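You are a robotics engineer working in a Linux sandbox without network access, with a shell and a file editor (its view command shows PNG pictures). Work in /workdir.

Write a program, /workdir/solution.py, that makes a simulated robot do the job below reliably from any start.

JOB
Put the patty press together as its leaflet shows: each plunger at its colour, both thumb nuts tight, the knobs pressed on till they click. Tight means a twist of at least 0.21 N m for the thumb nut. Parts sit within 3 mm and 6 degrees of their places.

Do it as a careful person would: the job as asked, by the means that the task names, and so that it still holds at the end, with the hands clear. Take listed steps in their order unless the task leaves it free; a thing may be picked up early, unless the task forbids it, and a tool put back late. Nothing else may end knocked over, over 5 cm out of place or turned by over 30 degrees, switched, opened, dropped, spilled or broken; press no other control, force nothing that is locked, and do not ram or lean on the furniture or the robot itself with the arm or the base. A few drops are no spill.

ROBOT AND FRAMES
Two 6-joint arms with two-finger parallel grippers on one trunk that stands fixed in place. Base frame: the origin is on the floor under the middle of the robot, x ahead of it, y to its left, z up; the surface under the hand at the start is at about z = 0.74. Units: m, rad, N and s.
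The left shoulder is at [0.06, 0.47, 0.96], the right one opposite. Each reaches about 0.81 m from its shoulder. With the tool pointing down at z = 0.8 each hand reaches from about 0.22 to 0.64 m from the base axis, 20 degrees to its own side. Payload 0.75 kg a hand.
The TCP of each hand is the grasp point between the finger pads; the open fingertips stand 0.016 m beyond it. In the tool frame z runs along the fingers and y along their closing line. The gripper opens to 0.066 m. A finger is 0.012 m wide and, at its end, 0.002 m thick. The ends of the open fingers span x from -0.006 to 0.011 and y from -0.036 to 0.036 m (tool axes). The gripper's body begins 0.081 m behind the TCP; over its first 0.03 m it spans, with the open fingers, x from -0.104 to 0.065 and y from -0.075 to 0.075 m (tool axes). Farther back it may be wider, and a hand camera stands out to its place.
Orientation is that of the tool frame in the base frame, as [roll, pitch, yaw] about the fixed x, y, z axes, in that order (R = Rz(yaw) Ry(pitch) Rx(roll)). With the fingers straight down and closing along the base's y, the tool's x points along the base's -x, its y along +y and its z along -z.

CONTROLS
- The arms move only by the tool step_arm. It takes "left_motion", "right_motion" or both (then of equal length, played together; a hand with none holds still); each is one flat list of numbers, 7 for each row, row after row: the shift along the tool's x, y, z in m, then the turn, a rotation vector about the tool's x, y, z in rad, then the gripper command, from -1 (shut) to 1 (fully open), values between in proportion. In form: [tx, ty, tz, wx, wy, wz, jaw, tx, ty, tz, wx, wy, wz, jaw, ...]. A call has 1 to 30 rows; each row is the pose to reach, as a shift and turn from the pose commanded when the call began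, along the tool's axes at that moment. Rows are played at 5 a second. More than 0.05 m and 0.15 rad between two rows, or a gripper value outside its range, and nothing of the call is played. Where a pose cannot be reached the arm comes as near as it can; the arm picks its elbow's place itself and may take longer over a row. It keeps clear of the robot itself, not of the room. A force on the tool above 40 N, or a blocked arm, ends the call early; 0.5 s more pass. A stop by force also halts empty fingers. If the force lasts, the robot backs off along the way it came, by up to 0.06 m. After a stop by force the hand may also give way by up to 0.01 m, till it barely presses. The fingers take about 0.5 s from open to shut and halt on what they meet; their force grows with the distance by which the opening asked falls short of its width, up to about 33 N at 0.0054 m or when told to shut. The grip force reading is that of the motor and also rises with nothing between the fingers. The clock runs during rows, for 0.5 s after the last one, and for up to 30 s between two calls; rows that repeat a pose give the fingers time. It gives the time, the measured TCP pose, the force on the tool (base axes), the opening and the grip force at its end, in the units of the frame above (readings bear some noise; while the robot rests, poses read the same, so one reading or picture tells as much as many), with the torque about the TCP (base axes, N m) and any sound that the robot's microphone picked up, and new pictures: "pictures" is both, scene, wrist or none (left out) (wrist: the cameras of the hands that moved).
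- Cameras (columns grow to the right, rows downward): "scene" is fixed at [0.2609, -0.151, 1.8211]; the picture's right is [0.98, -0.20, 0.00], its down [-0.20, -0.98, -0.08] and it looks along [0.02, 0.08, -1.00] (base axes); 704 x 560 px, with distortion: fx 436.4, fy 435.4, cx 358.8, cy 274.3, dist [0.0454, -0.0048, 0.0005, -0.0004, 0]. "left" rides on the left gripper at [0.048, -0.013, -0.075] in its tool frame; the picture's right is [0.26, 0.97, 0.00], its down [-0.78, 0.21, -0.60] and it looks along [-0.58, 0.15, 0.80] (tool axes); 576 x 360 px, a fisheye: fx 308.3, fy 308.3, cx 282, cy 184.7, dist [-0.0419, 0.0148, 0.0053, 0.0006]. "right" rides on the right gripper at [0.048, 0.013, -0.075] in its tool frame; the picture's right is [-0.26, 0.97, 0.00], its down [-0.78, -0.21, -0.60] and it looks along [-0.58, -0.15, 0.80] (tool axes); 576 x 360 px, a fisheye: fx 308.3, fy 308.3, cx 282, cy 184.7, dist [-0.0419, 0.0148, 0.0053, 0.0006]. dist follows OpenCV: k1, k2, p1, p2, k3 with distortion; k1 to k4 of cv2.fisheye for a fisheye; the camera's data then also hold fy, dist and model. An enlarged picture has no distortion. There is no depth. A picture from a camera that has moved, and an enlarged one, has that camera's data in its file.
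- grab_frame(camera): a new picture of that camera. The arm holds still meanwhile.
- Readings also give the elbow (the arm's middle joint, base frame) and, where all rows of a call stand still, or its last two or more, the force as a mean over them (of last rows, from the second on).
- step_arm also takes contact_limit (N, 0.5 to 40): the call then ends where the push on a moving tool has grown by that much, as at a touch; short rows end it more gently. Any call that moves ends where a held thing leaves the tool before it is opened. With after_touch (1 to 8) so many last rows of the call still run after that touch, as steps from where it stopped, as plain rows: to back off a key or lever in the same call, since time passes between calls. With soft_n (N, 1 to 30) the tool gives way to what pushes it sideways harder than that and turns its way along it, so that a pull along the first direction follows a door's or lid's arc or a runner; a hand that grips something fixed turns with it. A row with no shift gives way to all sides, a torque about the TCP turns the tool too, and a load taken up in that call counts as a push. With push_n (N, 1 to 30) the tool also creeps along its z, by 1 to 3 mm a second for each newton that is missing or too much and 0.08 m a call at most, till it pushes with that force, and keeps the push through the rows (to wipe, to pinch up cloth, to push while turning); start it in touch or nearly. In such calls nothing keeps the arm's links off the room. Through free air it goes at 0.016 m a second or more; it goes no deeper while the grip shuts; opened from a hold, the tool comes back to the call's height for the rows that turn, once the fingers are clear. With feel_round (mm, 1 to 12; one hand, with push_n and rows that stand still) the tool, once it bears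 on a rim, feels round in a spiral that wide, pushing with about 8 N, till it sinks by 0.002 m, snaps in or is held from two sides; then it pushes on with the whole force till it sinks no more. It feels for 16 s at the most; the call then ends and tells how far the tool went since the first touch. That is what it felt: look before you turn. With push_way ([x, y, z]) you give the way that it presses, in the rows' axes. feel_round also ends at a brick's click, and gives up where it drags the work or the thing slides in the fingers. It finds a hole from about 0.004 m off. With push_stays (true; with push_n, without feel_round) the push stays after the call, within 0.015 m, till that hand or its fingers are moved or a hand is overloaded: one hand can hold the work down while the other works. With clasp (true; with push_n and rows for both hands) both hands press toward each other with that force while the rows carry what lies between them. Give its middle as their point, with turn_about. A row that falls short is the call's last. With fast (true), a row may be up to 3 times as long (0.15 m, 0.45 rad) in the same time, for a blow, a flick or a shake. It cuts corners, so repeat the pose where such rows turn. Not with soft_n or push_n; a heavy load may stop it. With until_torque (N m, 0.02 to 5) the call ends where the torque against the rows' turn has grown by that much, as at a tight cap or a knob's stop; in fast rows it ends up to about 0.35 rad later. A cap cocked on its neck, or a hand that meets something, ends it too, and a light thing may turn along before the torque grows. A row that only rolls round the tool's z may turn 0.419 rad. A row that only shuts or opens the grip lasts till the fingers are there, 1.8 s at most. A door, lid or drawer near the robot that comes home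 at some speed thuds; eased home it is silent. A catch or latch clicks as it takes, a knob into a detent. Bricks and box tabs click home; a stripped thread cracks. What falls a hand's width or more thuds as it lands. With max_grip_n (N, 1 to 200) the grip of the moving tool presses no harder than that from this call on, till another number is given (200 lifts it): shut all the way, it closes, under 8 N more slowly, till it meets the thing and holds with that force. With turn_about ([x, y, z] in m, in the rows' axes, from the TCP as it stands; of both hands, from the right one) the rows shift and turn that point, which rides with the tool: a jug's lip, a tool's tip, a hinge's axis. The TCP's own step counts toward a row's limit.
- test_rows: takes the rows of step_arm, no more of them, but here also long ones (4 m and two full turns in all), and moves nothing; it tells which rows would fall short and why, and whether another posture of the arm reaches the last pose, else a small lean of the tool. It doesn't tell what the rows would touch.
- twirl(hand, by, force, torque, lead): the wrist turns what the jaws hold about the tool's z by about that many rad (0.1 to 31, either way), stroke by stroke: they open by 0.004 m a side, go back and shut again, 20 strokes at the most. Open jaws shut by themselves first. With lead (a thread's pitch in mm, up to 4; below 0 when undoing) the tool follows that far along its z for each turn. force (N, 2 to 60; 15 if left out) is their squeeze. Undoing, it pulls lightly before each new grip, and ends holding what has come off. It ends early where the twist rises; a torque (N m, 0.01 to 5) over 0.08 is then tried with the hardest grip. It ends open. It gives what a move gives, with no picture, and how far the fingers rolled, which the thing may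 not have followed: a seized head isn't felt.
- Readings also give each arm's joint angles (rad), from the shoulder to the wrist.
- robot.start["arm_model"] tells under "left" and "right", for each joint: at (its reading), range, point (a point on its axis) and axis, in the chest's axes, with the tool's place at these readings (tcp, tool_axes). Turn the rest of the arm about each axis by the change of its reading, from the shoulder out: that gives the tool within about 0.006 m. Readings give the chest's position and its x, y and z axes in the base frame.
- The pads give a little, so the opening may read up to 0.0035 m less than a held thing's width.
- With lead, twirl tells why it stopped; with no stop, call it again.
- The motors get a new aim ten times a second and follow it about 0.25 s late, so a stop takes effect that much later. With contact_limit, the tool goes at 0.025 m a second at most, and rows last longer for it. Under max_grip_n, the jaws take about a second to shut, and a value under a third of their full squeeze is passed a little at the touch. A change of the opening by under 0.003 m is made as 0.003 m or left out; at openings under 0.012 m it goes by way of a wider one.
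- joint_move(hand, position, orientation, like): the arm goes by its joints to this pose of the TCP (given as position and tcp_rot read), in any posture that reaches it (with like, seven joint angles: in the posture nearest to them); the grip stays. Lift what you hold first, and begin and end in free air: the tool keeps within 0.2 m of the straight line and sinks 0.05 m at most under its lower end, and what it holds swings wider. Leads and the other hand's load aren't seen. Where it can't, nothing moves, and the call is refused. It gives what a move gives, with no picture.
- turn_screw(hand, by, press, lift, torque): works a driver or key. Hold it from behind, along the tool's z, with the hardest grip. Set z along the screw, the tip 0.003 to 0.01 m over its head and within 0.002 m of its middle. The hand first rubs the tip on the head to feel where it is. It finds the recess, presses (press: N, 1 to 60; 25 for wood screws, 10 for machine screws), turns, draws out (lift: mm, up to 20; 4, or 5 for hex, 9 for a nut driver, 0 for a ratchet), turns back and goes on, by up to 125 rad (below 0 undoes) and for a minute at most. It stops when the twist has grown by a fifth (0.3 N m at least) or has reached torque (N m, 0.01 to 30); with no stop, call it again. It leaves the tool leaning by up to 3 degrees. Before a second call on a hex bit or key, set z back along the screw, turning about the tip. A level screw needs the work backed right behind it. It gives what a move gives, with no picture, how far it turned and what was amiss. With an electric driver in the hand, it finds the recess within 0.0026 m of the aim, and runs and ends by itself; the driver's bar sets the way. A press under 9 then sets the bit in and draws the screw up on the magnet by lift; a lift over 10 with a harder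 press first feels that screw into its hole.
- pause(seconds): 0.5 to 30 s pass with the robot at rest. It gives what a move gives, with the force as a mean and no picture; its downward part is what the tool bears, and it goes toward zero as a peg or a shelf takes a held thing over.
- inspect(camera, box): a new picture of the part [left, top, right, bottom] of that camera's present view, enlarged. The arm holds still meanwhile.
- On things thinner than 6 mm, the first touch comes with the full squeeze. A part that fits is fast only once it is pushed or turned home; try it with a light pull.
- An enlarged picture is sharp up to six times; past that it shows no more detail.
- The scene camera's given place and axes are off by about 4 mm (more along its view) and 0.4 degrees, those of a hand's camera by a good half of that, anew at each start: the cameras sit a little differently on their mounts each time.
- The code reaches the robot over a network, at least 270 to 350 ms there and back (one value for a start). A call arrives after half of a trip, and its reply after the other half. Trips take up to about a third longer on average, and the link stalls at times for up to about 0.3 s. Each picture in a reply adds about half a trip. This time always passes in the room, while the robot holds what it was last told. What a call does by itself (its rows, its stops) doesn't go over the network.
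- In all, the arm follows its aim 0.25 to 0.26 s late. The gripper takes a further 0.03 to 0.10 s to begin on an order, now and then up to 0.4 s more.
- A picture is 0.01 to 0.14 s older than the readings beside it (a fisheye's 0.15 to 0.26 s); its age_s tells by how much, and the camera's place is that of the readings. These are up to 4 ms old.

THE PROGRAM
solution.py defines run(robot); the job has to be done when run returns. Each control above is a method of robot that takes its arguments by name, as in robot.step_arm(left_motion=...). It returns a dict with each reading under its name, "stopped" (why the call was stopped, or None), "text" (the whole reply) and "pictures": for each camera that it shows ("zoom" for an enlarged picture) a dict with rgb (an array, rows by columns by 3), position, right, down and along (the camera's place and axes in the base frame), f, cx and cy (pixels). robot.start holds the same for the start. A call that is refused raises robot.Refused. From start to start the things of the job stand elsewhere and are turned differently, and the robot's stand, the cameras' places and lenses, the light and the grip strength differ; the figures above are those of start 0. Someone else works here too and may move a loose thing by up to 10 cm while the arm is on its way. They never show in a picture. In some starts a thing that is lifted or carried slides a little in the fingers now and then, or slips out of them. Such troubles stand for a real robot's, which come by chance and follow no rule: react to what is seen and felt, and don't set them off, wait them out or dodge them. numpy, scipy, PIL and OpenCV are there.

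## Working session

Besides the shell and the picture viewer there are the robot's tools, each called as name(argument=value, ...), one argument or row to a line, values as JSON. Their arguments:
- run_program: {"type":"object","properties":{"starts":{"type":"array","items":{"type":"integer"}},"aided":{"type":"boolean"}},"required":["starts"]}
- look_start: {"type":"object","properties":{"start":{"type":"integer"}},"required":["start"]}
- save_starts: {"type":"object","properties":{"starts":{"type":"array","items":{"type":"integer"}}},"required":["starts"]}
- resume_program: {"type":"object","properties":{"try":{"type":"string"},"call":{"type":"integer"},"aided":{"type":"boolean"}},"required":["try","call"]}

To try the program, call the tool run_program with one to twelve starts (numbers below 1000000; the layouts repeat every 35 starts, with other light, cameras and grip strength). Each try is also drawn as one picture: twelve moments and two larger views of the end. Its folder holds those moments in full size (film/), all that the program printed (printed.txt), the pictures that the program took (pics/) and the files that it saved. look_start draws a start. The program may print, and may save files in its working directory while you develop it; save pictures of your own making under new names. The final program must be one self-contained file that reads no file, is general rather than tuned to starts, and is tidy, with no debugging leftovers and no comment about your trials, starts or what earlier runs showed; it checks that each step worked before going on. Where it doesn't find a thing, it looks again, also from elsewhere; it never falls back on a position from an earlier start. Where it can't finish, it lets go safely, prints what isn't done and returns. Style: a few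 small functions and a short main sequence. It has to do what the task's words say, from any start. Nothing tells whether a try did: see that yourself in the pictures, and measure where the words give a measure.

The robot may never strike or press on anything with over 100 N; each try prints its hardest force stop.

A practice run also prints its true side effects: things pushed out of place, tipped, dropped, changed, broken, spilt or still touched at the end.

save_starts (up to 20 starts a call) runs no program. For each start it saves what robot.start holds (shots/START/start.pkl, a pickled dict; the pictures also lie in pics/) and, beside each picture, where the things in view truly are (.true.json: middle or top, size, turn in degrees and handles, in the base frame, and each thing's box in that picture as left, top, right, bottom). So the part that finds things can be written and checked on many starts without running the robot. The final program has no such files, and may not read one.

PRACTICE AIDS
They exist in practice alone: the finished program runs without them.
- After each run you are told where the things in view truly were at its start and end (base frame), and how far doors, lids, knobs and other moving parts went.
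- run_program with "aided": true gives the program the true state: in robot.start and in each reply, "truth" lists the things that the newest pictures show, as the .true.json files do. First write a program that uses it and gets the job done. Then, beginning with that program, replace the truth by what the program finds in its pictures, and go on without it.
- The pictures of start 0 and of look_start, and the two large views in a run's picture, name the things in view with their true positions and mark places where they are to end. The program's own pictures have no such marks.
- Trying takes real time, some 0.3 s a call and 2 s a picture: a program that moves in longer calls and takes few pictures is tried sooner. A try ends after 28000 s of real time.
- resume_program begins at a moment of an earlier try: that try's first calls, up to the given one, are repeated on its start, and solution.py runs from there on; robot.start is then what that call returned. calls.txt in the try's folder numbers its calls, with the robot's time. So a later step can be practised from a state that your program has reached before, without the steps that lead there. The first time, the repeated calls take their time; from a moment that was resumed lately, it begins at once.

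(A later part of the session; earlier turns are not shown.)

```bash
cd /workdir; cat src/a_geom.py src/b_shapes.py src/c_vision.py
```

```text
"""Assembles the patty press as its leaflet shows.

The scene camera maps the parts. Each hand finds its own true pose by fitting that map to its camera's
pictures, and is steered joint by joint with its sag and friction allowed for.
"""
from collections import namedtuple
from contextlib import suppress
from itertools import permutations, product

import cv2
import numpy as np
from scipy.ndimage import binary_fill_holes, distance_transform_edt
from scipy.spatial import ConvexHull
from scipy.spatial.transform import Rotation

MM, DEG = 1e-3, np.pi / 180
TABLE = 0.74
UP = np.array([0.0, 0.0, 1.0])
inv, norm = np.linalg.inv, np.linalg.norm


class Failed(Exception):
    """A step that could not be done."""


class Missed(Exception):
    """A thing was not where the map or the hand should have it."""


class Twisted(Missed):
    """A turn was ended by the twist against it."""


# ---------------------------------------------------------------- poses

def turn(vector):
    return cv2.Rodrigues(np.array(vector, float))[0]


def turn_of(matrix):
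    return Rotation.from_matrix(matrix).as_rotvec()


def pose(position=(0, 0, 0), axes=np.eye(3)):
    result = np.eye(4)
    result[:3, :3], result[:3, 3] = axes, position
    return result


def carry(frame, points):
    return np.asarray(points, float) @ frame[:3, :3].T + frame[:3, 3]


def shifted(frame, by):
    return pose(by) @ frame


def backed(tool, by):
    return tool @ pose([0, 0, -by])


def twist(six, pivot):
    """The motion that turns by six[3:] about the pivot and then shifts by six[:3]."""
    axes = turn(six[3:])
    return pose(pivot + six[:3] - axes @ pivot, axes)


def gap(start, end):
    """The shift and the turn from one pose to another, in the base's axes."""
    return np.r_[end[:3, 3] - start[:3, 3], turn_of(end[:3, :3] @ start[:3, :3].T)]


def tilt_of(frame):
    return np.arccos(np.clip(frame[2, 2], -1, 1))


# ---------------------------------------------------------------- shapes (given in mm)

def round_shape(*profile, at=0.0, sides=40):
    """The corners of a convex turned shape, from (radius, height) pairs."""
    angle = np.arange(sides) * 2 * np.pi / sides
    return MM * np.concatenate([np.c_[r * np.cos(angle), at + r * np.sin(angle), z + 0 * angle] for r, z in profile])


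def box_shape(xs, ys, zs):
    return MM * np.array([(x, y, z) for x in xs for y in ys for z in zs], float)


class Solid:
    """A convex shape, which may have a bore along its z."""

    def __init__(self, corners, bore=0.0):
        hull = ConvexHull(corners)
        self.corners, self.planes, self.bore = corners, np.unique(hull.equations.round(7), axis=0), bore
        self.middle = corners.mean(0)
        self.reach = norm(corners - self.middle, axis=1).max()
        skin = np.linspace(corners[hull.simplices], corners[np.roll(hull.simplices, 1, 1)], 2 + int(self.reach / (3 * MM)))
        skin = skin[::-1].reshape(-1, 3)
        self.skin = skin[np.unique(np.round(skin / (5 * MM)), axis=0, return_index=True)[1]]

    def distance(self, points):
        """How near the nearest of the points comes to the solid, at the least."""
        near = points[norm(points - self.middle, axis=1) < self.reach + 0.04]
        return (near @ self.planes[:, :3].T + self.planes[:, 3]).max(1).min(initial=0.04)

    def blocks(self, eye, points, margin):
        """Which lines of sight, ending a little short of their points, pass through the solid grown by margin."""
        rays = points - eye
        length = norm(rays, axis=1)
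        hit = norm(np.cross(rays, self.middle - eye), axis=1) < (self.reach + 2 * abs(margin)) * length
        slope = rays[hit] @ self.planes[:, :3].T
        with np.errstate(divide='ignore', invalid='ignore'):
            cut = (margin - self.planes[:, 3] - self.planes[:, :3] @ eye) / slope
        enter = np.where(slope < 0, cut, 0).max(1, initial=0)
        leave = np.where(slope >= 0, cut, 1).min(1, initial=1)
        leave = np.minimum(leave, 1 - max(0, 3 * margin) / length[hit])
        widest = np.maximum(*(norm(eye[:2] + share.clip(0, 1)[:, None] * rays[hit, :2], axis=1) for share in (enter, leave)))
        hit[hit] = (enter < leave) & (widest >= (self.bore - margin) * (margin < 0))
        return hit


PLATE, PEG_TOP, POST_TOP = 14, 22, 97
PEGS, POSTS = (66, 0, -66), (118, -118)
COLOURS = ('red', 'yellow', 'green')
FINGERTIP = np.r_[box_shape((-2.6, 7.3), (0.2, 2), (16.9,)), box_shape((-19.5, 16.4), (4.9, 23.3), (-30,))]
BODIES = {
    'disc': [round_shape((22.6, 0), (23.3, 0.7), (23.3, 14), (22.3, 15))],
    'ring': [round_shape((27.8, 0), (27.8, 42))],
    'plunger': [round_shape((21.8, 0), (23.2, 1.5), (23.2, 12.4), (22.4, 13.3)),
                round_shape((5.8, 13), (5.8, 93), (5, 94), sides=16),
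                round_shape((3.9, 93.5), (3.9, 103), (2.8, 104), sides=16)],
    'spacer': [round_shape((10.8, 0), (11.3, 0.5), (11.3, 54.5), (10.8, 55), sides=24)],
    'bar': [box_shape((-16, 16), (-135, 135), (0, 12))],
    'nut': [round_shape((14.75, 5), (14.75, 15))],
    'knob': [round_shape((11.6, 0), (11.6, 13), sides=24),
             round_shape((17, 12.5), (17.8, 13.3), (17.8, 22.3), (16.5, 23.6), (9, 26))],
    'base': [box_shape((-47.5, 47.5), (-135, 135), (0, PLATE))]
    + [round_shape((5, PLATE), (5, 78), (4, POST_TOP - 1), (3, POST_TOP), at=y, sides=12) for y in POSTS]
    + [round_shape((4, PLATE), (4, PEG_TOP - 1), (3, PEG_TOP), at=y, sides=12) for y in PEGS],
    'labels': [box_shape((-45, -32), (-91, 91), (PLATE - 1, PLATE))],
    'tip': [FINGERTIP],
    'finger': [FINGERTIP, np.r_[box_shape((-19.5, 16.4), (5, 24), (-29,)), box_shape((-12, 12), (39,), (-29,)),
                                box_shape((-23, 23), (6, 37), (-43,)), box_shape((-30, 28), (4, 42), (-81,))]],
    'hand': [box_shape((-25, 25), (-75, 75), (-105, -81)), box_shape((-104, 0), (-22, 22), (-135, -83)),
             box_shape((0, 66), (-30, 30), (-100, -70)), box_shape((-32, 32), (-30, 30), (-230, -81))],
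}
SOLIDS = {kind: [Solid(corners, 24.1 * MM * (kind == 'ring')) for corners in shapes] for kind, shapes in BODIES.items()}
FACES = {
    'ring': [(round_shape((27.8, 42)), 'steel'), (round_shape((24.1, 42)), '-steel')],
    'nut': [(round_shape((4.3, 15), sides=20), 'hole')],
    'base': [(box_shape((-47.5, 47.5), (-135, 135), (PLATE,)), 'grey')],
}
UNDERSIDES = {'disc': round_shape((6.3, 0), sides=20), 'nut': round_shape((8.7, 0), sides=20), 'knob': round_shape((4.2, 0), sides=20)}
# From near by, shiny parts show no steady colour, but these borders show as steps of any kind.
SHINY = {
    'ring': BODIES['ring'] + [round_shape((27.8, 42)), round_shape((24.1, 42)), round_shape((24.1, 0))],
    'spacer': BODIES['spacer'] + [round_shape((6, 55), sides=20)],
    'bar': BODIES['bar'] + [box_shape((-16, 16), (-135, 135), (12,))]
    + [round_shape((6.9 if y in PEGS else 5.5, 12), at=y, sides=20) for y in PEGS + POSTS],
}
NEAR = 0.3
# the tilts (degrees) other than upright at which a part can rest, and about which it can lean on something
RESTS = {'disc': (90, 180), 'ring': (90,), 'plunger': (102,), 'spacer': (90,), 'bar': (), 'nut': (90, 180), 'knob': (65, 90, 180)}
PROPPED = {'disc': (18,), 'ring': (18,), 'plunger': (93, 110), 'spacer': (76,)}
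TUBES = ('ring', 'spacer')


class Part:
    """A rigid thing, with its frame under the middle of its foot."""

    def __init__(self, kind, tone, frame, labels=()):
        self.kind, self.tone, self.frame, self.labels = kind, tone, frame, labels
        self.solids = SOLIDS[kind]
        self.fitted, self.fast, self.moves, self.origin = False, False, 0, frame

    def __str__(self):
        return f'{self.tone} {self.kind}' if self.tone in COLOURS else self.kind

    @property
    def place(self):
        return self.frame[:3, 3]

    @property
    def corners(self):
        return carry(self.frame, np.concatenate([solid.corners for solid in self.solids]))

    @property
    def height(self):
        return max(solid.corners[:, 2].max() for solid in self.solids)

    @property
    def middle(self):
        return carry(self.frame, self.height / 2 * UP)

    @property
    def upright(self):
        return tilt_of(self.frame) < 0.5

    @property
    def lying(self):
        return abs(self.frame[2, 2]) < 0.8

    @property
    def askew(self):
        rests = np.array((0, *RESTS.get(self.kind, ()))) * DEG
        return self.corners[:, 2].min() > TABLE + 8 * MM or abs(rests - tilt_of(self.frame)).min() > 0.1 * DEG

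    @property
    def freedom(self):
        """How far the part may be off its frame, in each of the six ways."""
        if self.fitted:
            return np.array([1.2 * MM, 1.2 * MM, 0.5 * MM, 0.6 * DEG, 0.6 * DEG, 0])
        long = self.lying or self.kind in ('bar', 'base')
        return np.r_[5 * MM, 5 * MM, self.askew * np.array([1.5 * MM, 4 * DEG, 4 * DEG]), long * 4 * DEG]

    def at(self, frame):
        return Part(self.kind, self.tone, frame)

    def resting(self, tilt, yaw, spot):
        """The part as it would rest at a tilt (degrees), with its middle over a spot."""
        part = self.at(pose(axes=turn(UP * yaw) @ turn((0, tilt * DEG, 0))) @ pose(-self.height / 2 * UP))
        return self.at(shifted(part.frame, spot - min(part.place[2], part.corners[:, 2].min()) * UP))

    def outlines(self, eye):
        """Convex shapes whose borders show in a picture, each with the tone inside it."""
        if self.kind in SHINY and (norm(eye - self.place) < NEAR or self.lying and self.tone == 'grey'):
            return [(corners, 'any') for corners in SHINY[self.kind]]
        shapes = [] if self.tone == 'grey' else [(solid.corners, self.tone) for solid in self.solids]
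        labels = [(box_shape((-44.9, -32.3), (y - 25, y + 25), (PLATE,)), tone) for y, tone in zip(PEGS, self.labels)]
        if self.kind in UNDERSIDES and carry(inv(self.frame), eye)[2] < 0:
            return shapes + [(UNDERSIDES[self.kind], 'any')]
        return shapes + FACES.get(self.kind, []) + labels


# ---------------------------------------------------------------- pictures

WOOD = np.array([1.0, 0.81, 0.58])
EDGE_WEIGHT, FEW = 0.25, 12


def ramp(value, low, high):
    return np.clip((value - low) / (high - low), 0, 1)


def likeness(rgb, tone):
    """How much colours, scaled so that the table reads as WOOD, look like a tone (0 to 1)."""
    if tone[0] == '-':
        return 1 - likeness(rgb, tone[1:])
    red, green, blue = np.moveaxis(np.maximum(rgb, 0) + 0.03, -1, 0)
    warm, cool = np.log(red / green), np.log(blue / green)
    if tone == 'teal':
        return ramp(warm, 0.0, -0.45) * ramp(cool, -0.45, -0.25) * ramp(cool, 0.35, 0.2)
    if tone == 'green':
        return ramp(warm, 0.0, -0.45) * ramp(cool, -0.15, -0.35)
    if tone == 'blue':
        return ramp(warm, 0.0, -0.35) * ramp(cool, 0.1, 0.3)
    if tone == 'red':
        return ramp(warm, 0.35, 0.7) * ramp(cool, -0.55, -0.35)
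    if tone == 'yellow':
        return ramp(cool, -0.42, -0.85) * ramp(warm, -0.2, 0) * ramp(red, 0.15, 0.35)
    if tone == 'brass':
        glare = ramp(green, 1.15, 1.3) * ramp(cool, -0.03, -0.12)
        return np.maximum(glare, ramp(cool, -0.42, -0.7) * ramp(warm, -0.2, 0) * ramp(red, 0.15, 0.35))
    if tone == 'grey':
        return ramp(cool, -0.3, -0.1) * ramp(abs(warm), 0.3, 0.15) * ramp(green, 0.15, 0.45)
    if tone == 'steel':
        return likeness(rgb, 'grey') * ramp(green, 0.3, 0.55)
    if tone == 'black':
        return ramp(red + green + blue, 1.6, 0.9) * ramp(abs(warm), 0.6, 0.4)
    if tone == 'dark':
        return np.maximum(likeness(rgb, 'black'), likeness(rgb, 'grey') * ramp(red + green + blue, 2.1, 1.6))
    if tone == 'hole':
        return ramp(red, 0.65, 0.3)
    return ramp(abs(warm - 0.21), 0.2, 0.1) * ramp(abs(cool + 0.37), 0.27, 0.17) * ramp(red, 0.25, 0.45)


def wood_colour(rgb, otherwise):
    pixels = rgb[::3, ::3].reshape(-1, 3) + 1.0
    warm, cool = np.log(pixels[:, 0] / pixels[:, 1]), np.log(pixels[:, 2] / pixels[:, 1])
    wood = (warm > 0.04) & (warm < 0.45) & (cool < -0.15) & (cool > -0.65) & (pixels[:, 0] > 60)
    return np.median(pixels[wood], axis=0) if wood.mean() > 0.08 else otherwise


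class View:
    """A picture with its camera."""

    def __init__(self, picture, wood=140 * WOOD):
        self.lens = picture
        self.frame = pose(picture['position'], Rotation.from_matrix(
            np.column_stack([picture['right'], picture['down'], picture['along']])).as_matrix())
        self.wood = wood_colour(picture['rgb'], wood)
        self.rgb = cv2.GaussianBlur((picture['rgb'] * (WOOD / self.wood)).astype(np.float32), (0, 0), 0.7)
        self.size, self.tones = np.array(self.rgb.shape[1::-1]), {}

    @property
    def eye(self):
        return self.frame[:3, 3]

    def project(self, points):
        x, y, z = np.moveaxis((points - self.eye) @ self.frame[:3, :3], -1, 0)
        lens, across = self.lens, np.hypot(x, y) + 1e-12
        if lens.get('model') == 'fisheye':
            angle = np.arctan2(across, z)
            scale = angle * np.polyval([*lens['dist'][::-1], 1], angle ** 2) / across
        else:
            scale = 1 / np.maximum(z, 1e-6)
            scale = scale * np.polyval([*lens.get('dist', (0, 0))[1::-1], 1], (across * scale) ** 2)
        return np.stack([lens['cx'] + lens['f'] * scale * x, lens['cy'] + lens.get('fy', lens['f']) * scale * y], -1)

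    def likeness(self, tone):
        if tone not in self.tones:
            self.tones[tone] = cv2.GaussianBlur(likeness(self.rgb, tone).astype(np.float32), (0, 0), 2.0)
        return self.tones[tone]

    def covers(self, pixels, margin=0):
        return ((pixels >= margin) & (pixels <= self.size - 1 - margin)).all(-1)

    def sample(self, pixels, image=None):
        grid = np.clip(pixels, -1, self.size).astype(np.float32)
        return cv2.remap(self.rgb if image is None else image, grid[..., 0], grid[..., 1], cv2.INTER_LINEAR,
                         borderMode=cv2.BORDER_REPLICATE)


def border(view, corners, spacing):
    """Points along a convex shape's border as the view sees it, and the same points nudged outward."""
    sight = corners.mean(0) - view.eye
    sight /= norm(sight)
    side = np.cross(sight, np.eye(3)[np.argmin(abs(sight))])
    side /= norm(side)
    rays = corners - view.eye
    if (rays @ sight).min() < 0.002:
        return np.zeros((2, 0, 3))
    flat = rays @ np.c_[side, np.cross(sight, side)] / (rays @ sight)[:, None]
    order = cv2.convexHull((1e3 * flat).astype(np.float32), returnPoints=False).ravel()
    start, end = rays[order], rays[np.roll(order, -1)]
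    normal = np.cross(end, start)
    span = norm(normal, axis=1) / (norm(start, axis=1) * norm(end, axis=1)) * view.lens['f']
    total = np.r_[0, np.cumsum(span)]
    count = int(np.clip(total[-1] / spacing, 12, 400))
    along = np.interp((np.arange(count) + 0.5) / count * total[-1], total, np.arange(len(total)))
    edge = along.astype(int)
    points = view.eye + start[edge] + (along - edge)[:, None] * (end - start)[edge]
    return np.array([points, points + 0.5 * MM * normal[edge] / norm(normal[edge], axis=1)[:, None]])


class Edges:
    """The borders of some parts that a view should show, given all things that may hide them."""

    def __init__(self, view, parts, things, spacing=4.0):
        found = [(border(view, carry(part.frame, corners), spacing), tone, index)
                 for index, part in enumerate(parts) for corners, tone in part.outlines(view.eye)]
        points, outside = np.concatenate([pair for pair, _, _ in found], axis=1)
        tones = np.concatenate([[tone] * pair.shape[1] for pair, tone, _ in found])
        owner = np.concatenate([[index] * pair.shape[1] for pair, _, index in found]).astype(int)
        shown = view.covers(view.project(points), 4)
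        for thing in things:
            back = inv(thing.frame)
            own = owner == (parts.index(thing) if thing in parts else -1)
            for chosen, margin in ((own & shown, -0.2 * MM), (~own & shown, 1.0 * MM)):
                for solid in thing.solids if chosen.any() else ():
                    shown[chosen] &= ~solid.blocks(carry(back, view.eye), carry(back, points[chosen]), margin)
            alike = shown & (tones == thing.tone) & (thing.tone != 'grey')
            for solid in thing.solids if alike.any() else ():
                shown[alike] &= ~solid.blocks(carry(back, view.eye), carry(back, 3 * outside[alike] - 2 * view.eye), 0)
        self.points, self.outside, self.tones, self.owner = points[shown], outside[shown], tones[shown], owner[shown]

    def in_picture(self, view, motion):
        pixels = view.project(carry(motion, self.points))
        normals = view.project(carry(motion, self.outside)) - pixels
        return pixels, normals / (norm(normals, axis=1)[:, None] + 1e-12)

    def search(self, view, motion, reach):
        """Looks across each border for the step out of its tone; gives pixels, normals and strengths."""
        pixels, normals = self.in_picture(view, motion)
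        steps = np.arange(-np.ceil(reach) - 2.5, np.ceil(reach) + 2.6, 0.5)
        line = view.sample(pixels[:, None] + steps[:, None] * normals[:, None])
        like = np.zeros(line.shape[:2])
        for tone in set(self.tones) - {'any'}:
            like[self.tones == tone] = likeness(line[self.tones == tone], tone)
        slope = norm(line[:, 6:-4] - line[:, 4:-6], axis=2)
        drop = np.where(self.tones[:, None] == 'any', ramp(slope, 0.02, 0.1), np.clip(like[:, 1:-9] - like[:, 9:-1], 0, 1))
        steps, rows = steps[5:-5], np.arange(len(line))
        peak = np.pad((slope[:, 1:-1] >= slope[:, :-2]) & (slope[:, 1:-1] >= slope[:, 2:]), ((0, 0), (1, 1)))
        strength = peak * drop * ramp(slope, 0.01, 0.06)
        best = np.argmax(strength * slope ** 0.3 * (1 - 0.5 * (steps / steps[-1]) ** 2), axis=1).clip(1, len(steps) - 2)
        before, top, after = (slope[rows, best + k] for k in (-1, 0, 1))
        offset = steps[best] + 0.25 * np.clip((after - before) / (2 * top - before - after + 1e-9), -1, 1)
        found = pixels + offset[:, None] * normals
        return found, normals, ramp(strength[rows, best], 0.1, 0.5) * view.covers(found, 2)


class Fit:
    """The rigid motion about a pivot that brings parts onto their borders in some views.

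    spread holds how far (m, rad) each of the six ways is expected to be off (0 holds that way fixed), or is the
    root of their covariance. support tells for each part how much of its expected border was found, seen how
    many points of it were expected, and doubt is the covariance that is left.
    """

    def __init__(self, views, parts, things, pivot, spread, reaches=(8, 4, 2)):
        edges = [(view, Edges(view, parts, things)) for view in views]
        edges = [(view, edge) for view, edge in edges if len(edge.points)]
        self.spread = np.diag(spread) if np.ndim(spread) == 1 else spread
        self.pivot, self.amounts, self.doubt = pivot, np.zeros(6), self.spread @ self.spread.T
        self.seen, self.support = np.zeros(len(parts)), np.zeros(len(parts))
        if edges:
            for reach in reaches:
                found = [edge.search(view, self.motion, reach) for view, edge in edges]
                for width in (reach / 2, reach / 3, reach / 4):
                    misfit, strength = self.improve(edges, found, max(width, 0.5))
            owner = np.concatenate([edge.owner for _, edge in edges])
            self.seen = np.bincount(owner, minlength=len(parts))
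            self.support = np.bincount(owner, strength * (abs(misfit) < 1.5), len(parts)) / np.maximum(self.seen, 1)

    @property
    def motion(self):
        return twist(self.spread @ self.amounts, self.pivot)

    @property
    def quality(self):
        return self.support @ self.seen / self.seen.sum() if self.seen.sum() >= FEW else 0.0

    @property
    def merit(self):
        """How many more of the expected points were found than missed."""
        return (2 * self.support - 1) @ self.seen

    def improve(self, edges, found, width):
        def misfit_at(amounts):
            motion = twist(self.spread @ amounts, self.pivot)
            return np.concatenate([((view.project(carry(motion, edge.points)) - pixels) * normals).sum(1)
                                   for (view, edge), (pixels, normals, _) in zip(edges, found)])
        misfit, strength = misfit_at(self.amounts), np.concatenate([strength for _, _, strength in found])
        slopes = np.stack([(misfit_at(self.amounts + 1e-4 * way) - misfit) * 1e4 for way in np.eye(6)], 1)
        weight = EDGE_WEIGHT * strength / (1 + (misfit / (2 * width)) ** 2) ** 2
        cover = inv(slopes.T @ (weight[:, None] * slopes) + np.eye(6))
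        step = -cover @ (slopes.T @ (weight * misfit) + self.amounts)
        self.amounts, self.doubt = self.amounts + step, self.spread @ cover @ self.spread.T
        return misfit + slopes @ step, strength


def best_guess(view, parts, things, pivot, guesses):
    """Of many motions (rows of six), the one that lays the parts' borders best onto the picture."""
    edges = Edges(view, parts, things, spacing=10.0)
    if not len(edges.points):
        return np.eye(4)
    _, normals = edges.in_picture(view, np.eye(4))
    moved = np.einsum('gij,nj->gni', Rotation.from_rotvec(guesses[:, 3:]).as_matrix(), edges.points - pivot) + pivot + guesses[:, None, :3]
    pixels, score = view.project(moved), -norm(guesses, axis=1)
    for tone in set(edges.tones) - {'any'}:
        like, pick = view.likeness(tone), edges.tones == tone
        at, out = pixels[:, pick], 3 * normals[pick]
        score += ((view.sample(at - out, like) - view.sample(at + out, like)) * view.covers(at)).sum(1)
    return twist(guesses[np.argmax(score)], pivot)


def grid(*ranges):
    """All combinations of (half width, step) ranges; 0 stands for a way that is held."""
    axes = [np.arange(-r[0], r[0] + 1e-9, r[1]) if r else [0.0] for r in ranges]
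    return np.stack(np.meshgrid(*axes, indexing='ij'), -1).reshape(-1, len(axes))
```

```bash
cd /workdir; cat src/d_survey.py src/e_arm.py
```

```text
# ---------------------------------------------------------------- finding the parts from above

AREA, CELL = ((0.2, -0.55), (0.86, 0.68)), 1.5 * MM
LEVELS = np.arange(14, 300, 15) * MM
COUNTS, ALL_THINGS = {'disc': 3, 'ring': 3, 'spacer': 2, 'nut': 2}, 18
# the share of its border that a part has to show for no other way of resting to be tried
SURE = 0.8
NEARBY = grid(*[(15 * MM, 1.5 * MM)] * 2, 0, 0, 0, 0)
# kind, tone, and the heights and the radius (mm) of its widest round
ROUND_PARTS = [('disc', 'teal', (10,), 23.5), ('ring', 'grey', (42,), 28), ('spacer', 'dark', (3, 53), 11),
               *[('plunger', tone, (8,), 23.5) for tone in COLOURS],
               *[('knob', tone, (20,), 18) for tone in COLOURS], ('nut', 'brass', (15,), 15)]


class Plan:
    """Views from one place, flattened onto level planes over the working area."""

    xy = np.stack(np.meshgrid(*[np.arange(low, high, CELL) for low, high in zip(*AREA)], indexing='ij'), -1)

    def __init__(self, views):
        self.views, self.eye, self.levels = views, views[0].eye, {}
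        self.wood = grown(grown(self.likeness('wood', 0) > 0.5, -3), 3)
        self.table = grown(self.patch([self.xy[grown(self.wood, -12)]]), 12)

    def likeness(self, tone, height):
        if height not in self.levels:
            points = np.dstack([self.xy, np.full(self.xy.shape[:2], TABLE + height * MM)])
            rgb = self.levels[height] = np.zeros(points.shape, np.float32)
            for view in self.views:
                pixels = view.project(points)
                np.copyto(rgb, view.sample(pixels), where=view.covers(pixels, 1)[..., None])
        return likeness(self.levels[height], tone).astype(np.float32)

    def view_of(self, part):
        return min(self.views, key=lambda view: abs(view.project(part.middle) / view.size - 0.5).max())

    def along_sight(self, points, level):
        """Where the lines of sight through some points meet a level."""
        return self.eye + (points - self.eye) * (level - self.eye[2]) / (points[..., 2:] - self.eye[2])

    def patch(self, hulls):
        """The cells within the convex outlines of some sets of points."""
        mask = np.zeros(self.xy.shape[:2], np.uint8)
        for points in filter(len, hulls):
            cells = np.round((points[:, :2] - self.xy[0, 0]) / CELL).astype(np.int32)
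            cv2.fillConvexPoly(mask, cv2.convexHull(cells[:, ::-1].copy()), 1)
        return mask > 0

    def hidden_by(self, things):
        return grown(self.patch(self.along_sight(carry(thing.frame, solid.corners), TABLE)
                                for thing in things for solid in thing.solids), 3)

    def peaks(self, score, count, apart):
        score = score.copy()
        for _ in range(count):
            at = np.unravel_index(np.argmax(score), score.shape)
            if score[at] > 0.15:
                yield self.xy[at], score[at]
            score[norm(self.xy - self.xy[at], axis=2) < apart] = 0


def grown(mask, by):
    """The mask grown by so many mm, or shrunk."""
    if by < 0:
        return ~grown(~mask, -by)
    return distance_transform_edt(~mask, CELL / MM) <= by if mask.any() else mask


def band_mean(image, inner, outer):
    """The mean over a round band (mm) about each cell of a plan."""
    span = np.arange(-int(outer * MM / CELL) - 1, int(outer * MM / CELL) + 2) * CELL / MM
    distance = np.hypot(span[:, None], span)
    kernel = ((distance >= inner) & (distance <= outer)).astype(np.float32)
    return cv2.filter2D(image, -1, kernel / kernel.sum())


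def round_score(plan, kind, tone, height, radius):
    like = plan.likeness(tone, height)
    if kind == 'ring':
        score = (band_mean(like, 25.3, 27.7) - band_mean(like, 30, 34)) * band_mean(plan.likeness('hole', height), 0, 18)
    elif kind == 'nut':
        score = (band_mean(like, 6, 14) - band_mean(like, 18, 22)) * band_mean(plan.likeness('hole', height), 0, 2.5)
    else:
        score = np.minimum(band_mean(like, 0, radius / 2), band_mean(like, 0.75 * radius, radius - 1))
        score -= band_mean(like, radius + 1.5, radius + 5.5)
    return score * ramp(band_mean(plan.likeness('wood', 0), radius + 5, radius + 25), 0.15, 0.45)


def settle(views, part, things, reaches=(5, 3, 2)):
    """Moves a part's frame onto its borders in the views."""
    fit = Fit(views, [part], things + [part] * (part not in things), part.place.copy(), part.freedom, reaches)
    part.frame = fit.motion @ part.frame
    return fit


def long_blobs(plan, mask, length, width):
    """The frames of the mask's patches that are about this long and wide (mm)."""
    for contour in cv2.findContours(mask.astype(np.uint8), cv2.RETR_EXTERNAL, cv2.CHAIN_APPROX_NONE)[0]:
        corners = plan.xy[0, 0] + CELL * cv2.boxPoints(cv2.minAreaRect(contour))[:, ::-1]
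        short, long = sorted([corners[1] - corners[0], corners[2] - corners[1]], key=norm)
        if abs(norm(long) / MM - length) < 0.12 * length and abs(norm(short) / MM - width) < 0.3 * width + 3:
            yield pose([*corners.mean(0), TABLE], turn(UP * np.arctan(-long[0] / (long[1] + 1e-9))))


def find_base(plan):
    """The base, from its row of three coloured labels."""
    tones = [plan.likeness(tone, PLATE) for tone in COLOURS]
    row = cv2.morphologyEx(cv2.morphologyEx(1.0 * (sum(tones) > 0.5), cv2.MORPH_OPEN, np.ones((3, 3))),
                           cv2.MORPH_CLOSE, np.ones((15, 15)))
    found = []
    for frame in long_blobs(plan, row, 182, 13):
        for half_turn in (0, np.pi):
            middle = frame @ pose(axes=turn(UP * half_turn)) @ pose([39 * MM, 0, 0])
            spots = (carry(middle, [(-39 * MM, y * MM, 0) for y in PEGS])[:, :2] - plan.xy[0, 0]) / CELL
            labels = [COLOURS[np.argmax([like[tuple(spot.round().astype(int))] for like in tones])] for spot in spots]
            if len(set(labels)) == 3:
                found.append(Part('base', 'grey', middle, labels))
    return max(found, key=lambda base: settle(plan.views, base, []).quality, default=None)


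def lacking(things, kind, tone):
    return COUNTS.get(kind, 1) - sum((thing.kind, thing.tone) == (kind, tone) for thing in things)


def find_bar(plan, known):
    bars = [Part('bar', 'blue', frame) for frame in long_blobs(plan, plan.likeness('blue', 6) > 0.5, 270, 34)]
    return [bar for bar in bars if settle(plan.views, bar, known).quality > 0.35][:1]


def find_standing(plan, known, foreign, kind, tone, heights, radius, least=SURE):
    """The parts of one sort that stand on the table, upright or upside down, apart from the known things."""
    count, found = lacking(known, kind, tone), []
    scores = np.min([round_score(plan, kind, tone, height, radius) for height in heights], 0)
    for xy, score in plan.peaks(scores, COUNTS.get(kind, 1) + 4, 1.5 * radius * MM):
        part = Part(kind, tone, pose([*xy, TABLE]))
        if not foreign.covers(part) and not any(overlap(part, other) for other in known):
            found.append((settle(plan.views, part, known).quality, score, part))
    found.sort(key=lambda entry: -entry[0] * entry[1])
    if DEBUG: print(kind, tone, [(round(float(s), 2), round(float(t), 2)) for s, t, _ in found])  # dev
    return [right_way_up(plan, part, known) for quality, _, part in found[:count] if quality > least]


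def right_way_up(plan, part, known):
    """The part as it stands, or upside down if that explains the views better."""
    if part.kind not in UNDERSIDES:
        return part
    return max(part, part.resting(180, 0, part.place), key=lambda guess: settle(plan.views, guess, known).merit)


def find_fallen(plan, known, foreign, kind, tone, *sizes):
    """The parts of one sort that may lie, lean or rest on the base, as the best ways to explain the patches of their tone."""
    def worth(guess):
        if guess not in standing:
            guess.frame = best_guess(plan.view_of(guess), [guess], known + [guess], guess.place, NEARBY) @ guess.frame
        fit = settle(plan.views, guess, known, (2,) if guess in standing else (12, 8, 5, 3, 2))
        if DEBUG and fit.quality > .45: print('   ', kind, round(fit.merit), round(fit.quality, 2), round(tilt_of(guess.frame) / DEG), guess.middle.round(3))  # dev
        return (fit.quality - 0.4 - 0.15 * (guess not in standing) - 0.05 * guess.askew) * fit.seen.sum()
    standing, guesses, found = find_standing(plan, known, foreign, kind, tone, *sizes, least=0.4), [], []
    explained = known if tone == 'grey' else [Part('labels', None, known[0].frame), *known[1:]]
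    patches = (plan.likeness(tone, 0) > 0.5) & plan.table & ~foreign.cells & ~plan.hidden_by(explained)
    patches = grown(grown(grown(grown(patches, 3), -6), 14), -11)
    for contour in cv2.findContours(patches.astype(np.uint8), cv2.RETR_EXTERNAL, cv2.CHAIN_APPROX_NONE)[0]:
        middle, radius = cv2.minEnclosingCircle(contour)
        if 10 * MM < radius * CELL < 65 * MM:
            guesses += rests_at(plan, Part(kind, tone, pose()), np.r_[plan.xy[0, 0] + CELL * np.array(middle[::-1]), TABLE], known[0])
    for score, guess in sorted(((worth(guess), guess) for guess in standing + guesses), key=lambda pair: -pair[0]):
        if score > 0 and not foreign.covers(guess) and not any(overlap(guess, other) for other in found):
            found.append(guess)
    return sorted(found, key=lambda guess: not any(overlap(guess, part) for part in standing))[:lacking(known, kind, tone)]


def rests_at(plan, part, spot, base):
    """All the ways in which a part may rest, on the table or on the base, so that it is seen against a spot."""
    for tilt, floor in product((0, *RESTS[part.kind], *PROPPED.get(part.kind, ())), (TABLE, TABLE + PLATE * MM)):
        for yaw in np.arange(0, 360, 15 if tilt % 180 else 360) * DEG:
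            middle = part.resting(tilt, yaw, floor * UP).middle
            guess = part.resting(tilt, yaw, np.r_[plan.along_sight(spot, middle[2])[:2], floor])
            if overlap(guess, base, 0) == (floor > TABLE):
                yield guess


def find_parts(plan, known, foreign):
    """The parts that are not yet among the known things. The base comes first in these; without it, no fallen part is sought."""
    things = known + (find_bar(plan, known) if lacking(known, 'bar', 'blue') else [])
    for find, sort in product([find_standing] + [find_fallen] * (not lacking(known, 'base', 'grey')), ROUND_PARTS):
        things += find(plan, things, foreign, *sort) if lacking(things, *sort[:2]) else []
    return things[len(known):]


def overlap(part, other, margin=5 * MM):
    """Whether a part's middle lies within another thing's outline, seen from above."""
    return cv2.pointPolygonTest(cv2.convexHull(other.corners[:, :2].astype(np.float32)), tuple(part.middle[:2]), True) > -margin


def foreign_cells(plan, things):
    """The cells of the table that show neither wood nor any of the things."""
    return binary_fill_holes(plan.table & ~plan.wood & ~plan.hidden_by(things))


class Foreign:
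    """Marks on the table and other people's things, which are taken to be the taller the wider they are."""

    def __init__(self, cells):
        self.cells, self.bulky = cells, grown(grown(cells, -12), 12)
        inward, xy = distance_transform_edt(self.bulky, CELL)[::4, ::4], Plan.xy[::4, ::4]
        top = np.clip(3 * inward, 75 * MM, 0.3)
        layers = [(inward > 0) & (level <= top) & ((level > top - 15 * MM) | (inward < 7 * MM)) for level in LEVELS]
        self.cloud = np.concatenate([np.c_[xy[layer], np.full(layer.sum(), TABLE + level)] for level, layer in zip(LEVELS, layers)])

    def covers(self, part):
        return self.bulky[norm(Plan.xy - part.middle[:2], axis=2) < 5 * MM].any()
# ---------------------------------------------------------------- the arms

SHOULDERS = {'left': np.array([0.06, 0.47, 0.96]), 'right': np.array([0.06, -0.47, 0.96])}
UPPER, CRANK, FORE, HAND = np.hypot(0.05955, 0.3), np.arctan2(0.05955, 0.3), 0.3, 0.1997
AXES = np.eye(3)[[2, 1, 1, 2, 1, 2]]
LINKS = np.array([(0, 0, 0), (0.05955, 0, 0.3), (0, 0, FORE), (0, 0, 0), (0, 0, HAND), (0, 0, 0)])
LOWEST, HIGHEST = np.array([(-2.9, 2.9), (-1.7, 1.24), (CRANK + 0.42, 2.6), (-2.0, 2.0), (0.2, 2.12), (-2.92, 2.92)]).T
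STIFFNESS = np.array([70.0, 265.0, 230.0, 30.0, 75.0, 20.0])
Jaws = namedtuple('Jaws', 'width opening')
WIDEST, PINCH, TIP = 0.066, np.array([2, 0, 10]) * MM, np.array([2.3, 0, 16.9]) * MM


def chain(shoulder, joints):
    """The frame after each link; the last one is the tool's."""
    frames = [pose(shoulder)]
    for angle, axis, link in zip(joints, AXES, LINKS):
        axes = turn(axis * angle)
        frames.append(frames[-1] @ pose(axes @ link, axes))
    return frames[1:]


def jacobian(shoulder, joints):
    frames = np.array(chain(shoulder, joints))
    axes = np.einsum('nij,nj->ni', frames[:, :3, :3], AXES)
    return np.c_[np.cross(axes, frames[-1, :3, 3] - np.r_[[shoulder], frames[:-1, :3, 3]]), axes].T


def solve(shoulder, tool):
    """The joint angles for a pose of the tool, with the elbow up; out of reach, the elbow comes out straight."""
    x, y, z = wrist = tool[:3, 3] - HAND * tool[:3, 2] - shoulder
    bend = np.arccos(np.clip((wrist @ wrist - UPPER ** 2 - FORE ** 2) / (2 * UPPER * FORE), -1, 1))
    heading = np.arctan2(y, x)
    upper = np.arctan2(np.hypot(x, y), z) - np.arctan2(FORE * np.sin(bend), UPPER + FORE * np.cos(bend))
    rest = turn((0, -upper - bend, 0)) @ turn((0, 0, -heading)) @ tool[:3, :3]
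    return np.array([heading, upper - CRANK, bend + CRANK, np.arctan2(rest[1, 2], rest[0, 2]),
                     np.arccos(np.clip(rest[2, 2], -1, 1)), np.arctan2(rest[2, 1], -rest[2, 0])])


def sag_and_play(joints):
    """How far each joint hangs past its command, and how far friction holds it off that."""
    fore = FORE * np.sin(joints[1] + joints[2])
    out = UPPER * np.sin(joints[1] + CRANK) + fore
    return (np.array([0, 0.043 * out, 0.031 * fore + 0.013 * np.sin(joints[1] + joints[2] + joints[4]), 0, 0, 0]),
            np.array([0.0044, 0.0015 + 0.0217 * out, 0.005, 0.0014, 0.001, 0.0046]))


class Arm:
    """What is known of one arm. Its error holds six joint offsets and a shift, which turn readings into the map's poses."""

    def __init__(self, side, reply):
        self.side, self.shoulder = side, SHOULDERS[side]
        self.error, self.doubt = np.zeros(9), np.diag(np.square([0.02, 0.02, 0.02, 0.05, 0.05, 0.05] + [0.008] * 3))
        self.opening, self.load, self.held, self.grip, self.jolted = WIDEST, 0.0, None, None, True
        self.lens_shifts, self.wood, self.seen_at = [], 140 * WOOD, None
        self.aim, self.jaws, self.shunned, self.grip_seen = None, None, [], False
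        self.read(reply)
        self.command = self.reading

    def read(self, reply):
        axes = Rotation.from_euler('xyz', reply[f'{self.side}_tcp_rot']).as_matrix()
        self.reading, self.width = pose(reply[f'{self.side}_position'], axes), reply[f'{self.side}_width']
        self.joints, self.torque = solve(self.shoulder, self.reading), np.array(reply[f'{self.side}_wrist_torque'])

    @property
    def tool(self):
        return self.tool_at(self.joints)

    @property
    def holding(self):
        return self.opening == 0 and abs(self.width - self.jaws.width + 1.5 * MM) < 4 * MM

    @property
    def slack(self):
        """How far the held part could slide down and still be held."""
        return max(0, self.held.at(self.tool @ self.grip).corners[:, 2].max() - carry(self.tool, TIP)[2])

    def tool_at(self, joints):
        return shifted(chain(self.shoulder, joints + self.error[:6])[-1], self.error[6:])

    def joints_for(self, tool):
        return solve(self.shoulder, shifted(tool, -self.error[6:])) - self.error[:6]

    def reaches(self, tool, spare=0.0):
        joints = self.joints_for(tool)
        return np.all((joints > LOWEST + spare) & (joints < HIGHEST - spare))

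    def drawn_in(self, tool):
        """The pose, drawn level toward the shoulder as far as needed to reach it."""
        inward = (self.shoulder - tool[:3, 3]) * (1, 1, 0)
        for _ in range(60):
            if self.joints_for(tool)[2] > LOWEST[2]:
                break
            tool = shifted(tool, 0.004 * inward)
        return tool

    def give(self, joints, force):
        """How far the joints give under a force at the tool."""
        return jacobian(self.shoulder, joints)[:3].T @ force / STIFFNESS

    def commands(self, path, pushes):
        """The poses to command so that the joints follow a path while the tool pushes with these forces.

        Each joint is led by its friction the way it goes; the last pose lets the lead go.
        """
        way, before, result = np.zeros(6), self.joints, []
        for index, (joints, push) in enumerate(zip(path, pushes)):
            way = np.clip(way + (joints - before) / 0.0015, -1, 1) * (index < len(path) - 1)
            sag, play = sag_and_play(joints)
            aim = joints - sag + play * way + self.give(joints, push + self.load * UP)
            result.append(chain(self.shoulder, np.clip(aim, LOWEST - 0.1, HIGHEST - 0.02))[-1])
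            before = joints
        return result

    def weigh(self, aim):
        """Learns what the hand bears from how far it hangs under its aim."""
        drop = (self.tool_at(aim) - self.tool)[2, 3]
        self.load += 0.7 * np.clip(drop / (jacobian(self.shoulder, aim)[2] @ self.give(aim, UP)), -3, 3)
        self.load = np.clip(self.load, -3, 6)

    def fingers(self, tool, width):
        return [Part('finger', 'black', tool @ np.diag([1, side, 1, 1]) @ pose([0, width / 2, 0])) for side in (1, -1)]

    def body(self, tool, width):
        return self.fingers(tool, width) + [Part('hand', 'black', tool)]


def eased(length, step):
    """Shares of a way, one for each row, that start and end gently and never step farther than this."""
    count = int(np.ceil(length / step))
    speeds = np.r_[0.3, 0.7, np.ones(count - 2), 0.7, 0.3] if count > 2 else np.ones(count + 1)
    return np.cumsum(speeds) / speeds.sum()


def joint_path(arm, stops):
    """Rows of joint angles through some stops."""
    path = []
    for start, end in zip(stops, stops[1:]):
        sweep = [jacobian(arm.shoulder, joints) @ (end - start) for joints in (start, (start + end) / 2, end)]
        length = max(max(norm(six[:3]) / 0.033, norm(six[3:]) / 0.115) for six in sweep)
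        path += [start + share * (end - start) for share in eased(length, 1.0)] if length > 0.02 else [end]
    return path


def line_paths(arms, ends, step, spin=0.08):
    """Rows of joint angles for each arm, that take the points between the fingertips along straight lines together."""
    sixes = [gap(arm.tool @ pose(PINCH), end @ pose(PINCH)) for arm, end in zip(arms, ends)]
    shares = eased(max(max(norm(six[:3]) / step, norm(six[3:]) / spin) for six in sixes), 1.0)
    return [[arm.joints_for(arm.drawn_in(twist(share * six, carry(arm.tool, PINCH)) @ arm.tool)) for share in shares]
            for arm, six in zip(arms, sixes)]


def short_steps(rows):
    """The rows of poses (one for each arm) that follow the first, with more between those that lie too far apart."""
    for starts, ends in zip(rows, rows[1:]):
        sixes = [gap(start, end) for start, end in zip(starts, ends)]
        count = 1 + int(max(max(norm(six[:3]) / 0.047, norm(six[3:]) / 0.14) for six in sixes))
        for share in np.arange(1, count + 1) / count:
            yield [twist(share * six, start[:3, 3]) @ start for start, six in zip(starts, sixes)]


class Body:
    """The robot's calls, in terms of the arms."""

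    def __init__(self, robot):
        self.robot, self.heard = robot, ''
        self.arms = [Arm(side, robot.start) for side in SHOULDERS]

    def call(self, name, **arguments):
        try:
            reply = getattr(self.robot, name)(**arguments)
        except self.robot.Refused as refusal:
            raise Missed(str(refusal)) from refusal
        self.heard += str(reply.get('heard') or '')
        for arm in self.arms:
            arm.read(reply)
        if extra := [l for l in reply['text'].splitlines() if not l.startswith(('left', 'right', 'chest', 'time'))]: log('TEXT', extra)  # dev
        return reply

    def joint_move(self, arm, reading):
        self.call('joint_move', hand=arm.side, position=reading[:3, 3].tolist(),
                  orientation=Rotation.from_matrix(reading[:3, :3]).as_euler('xyz').tolist())
        arm.command, arm.jolted = reading, False

    def play(self, arms, paths, pushes=None, look=False, **options):
        """Plays rows of joint angles, one path for each arm, and comes to rest at their ends."""
        paths = [list(path) + [path[-1]] * 3 for path in paths]
        pushes = np.zeros((len(paths[0]), 3)) if pushes is None else list(pushes) + [pushes[-1]] * 3
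        plans = list(short_steps(np.stack([[arm.command, *arm.commands(path, pushes)] for arm, path in zip(arms, paths)], 1)))
        calls = np.array_split(plans, -(-len(plans) // 26))
        for rows in calls:
            motions = {f'{arm.side}_motion': [float(x) for command in rows[:, index] for x in self.row(arm, command)]
                       for index, arm in enumerate(arms)}
            reply = self.call('step_arm', pictures='wrist' if look and rows is calls[-1] else 'none', **motions, **options)
            stopped = reply['stopped'] or 'a hand fell short of its aim' * ('out of reach' in reply['text'])
            for arm, command in zip(arms, rows[-1]):
                arm.command = arm.commands([arm.joints], [0 * UP])[0] if stopped else command
                arm.jolted |= bool(stopped)
            if stopped:
                raise (Twisted if 'torque' in stopped else Missed)(stopped)
        return reply

    @staticmethod
    def row(arm, command):
        step = inv(arm.command) @ command
        return [*step[:3, 3], *turn_of(step[:3, :3]), max(-1.0, 2 * arm.opening / WIDEST - 1)]

    def glide(self, arms, paths, look=False):
        """Plays paths through free air, and checks that the hands get to their ends."""
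        reply = self.play(arms, paths, look=look)
        for arm, path in zip(arms, paths):
            if (off := norm(gap(arm.tool, arm.tool_at(path[-1]))[:3])) > 6 * MM: log('OFF', off * 1e3, arm.jolted)  # dev
            if norm(gap(arm.tool, arm.tool_at(path[-1]))[:3]) > 14 * MM and not arm.jolted:
                raise Missed(f'the {arm.side} hand met something')
            arm.weigh(path[-1])
        return reply

    def move(self, arms, ends, step=0.012, look=False):
        return self.glide(arms, line_paths(arms, ends, step), look)

    def align(self, arms, ends, within=0.6 * MM):
        """Moves till the readings put each tool right over its end."""
        for _ in range(5):
            self.move(arms, ends, 0.008)
            misses = np.array([gap(arm.tool, end) for arm, end in zip(arms, ends)])
            if norm(misses[:, :2], axis=1).max() < within and abs(misses[:, 2]).max() < 3 * within:
                break
        log('align', _, misses * 1e3, [arm.load for arm in arms])  # dev

    def set_jaws(self, arms, opening):
        for arm in arms:
            arm.opening = opening
        return self.call('step_arm', pictures='none',
                         **{f'{arm.side}_motion': self.row(arm, arm.command) * 3 for arm in arms})
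```

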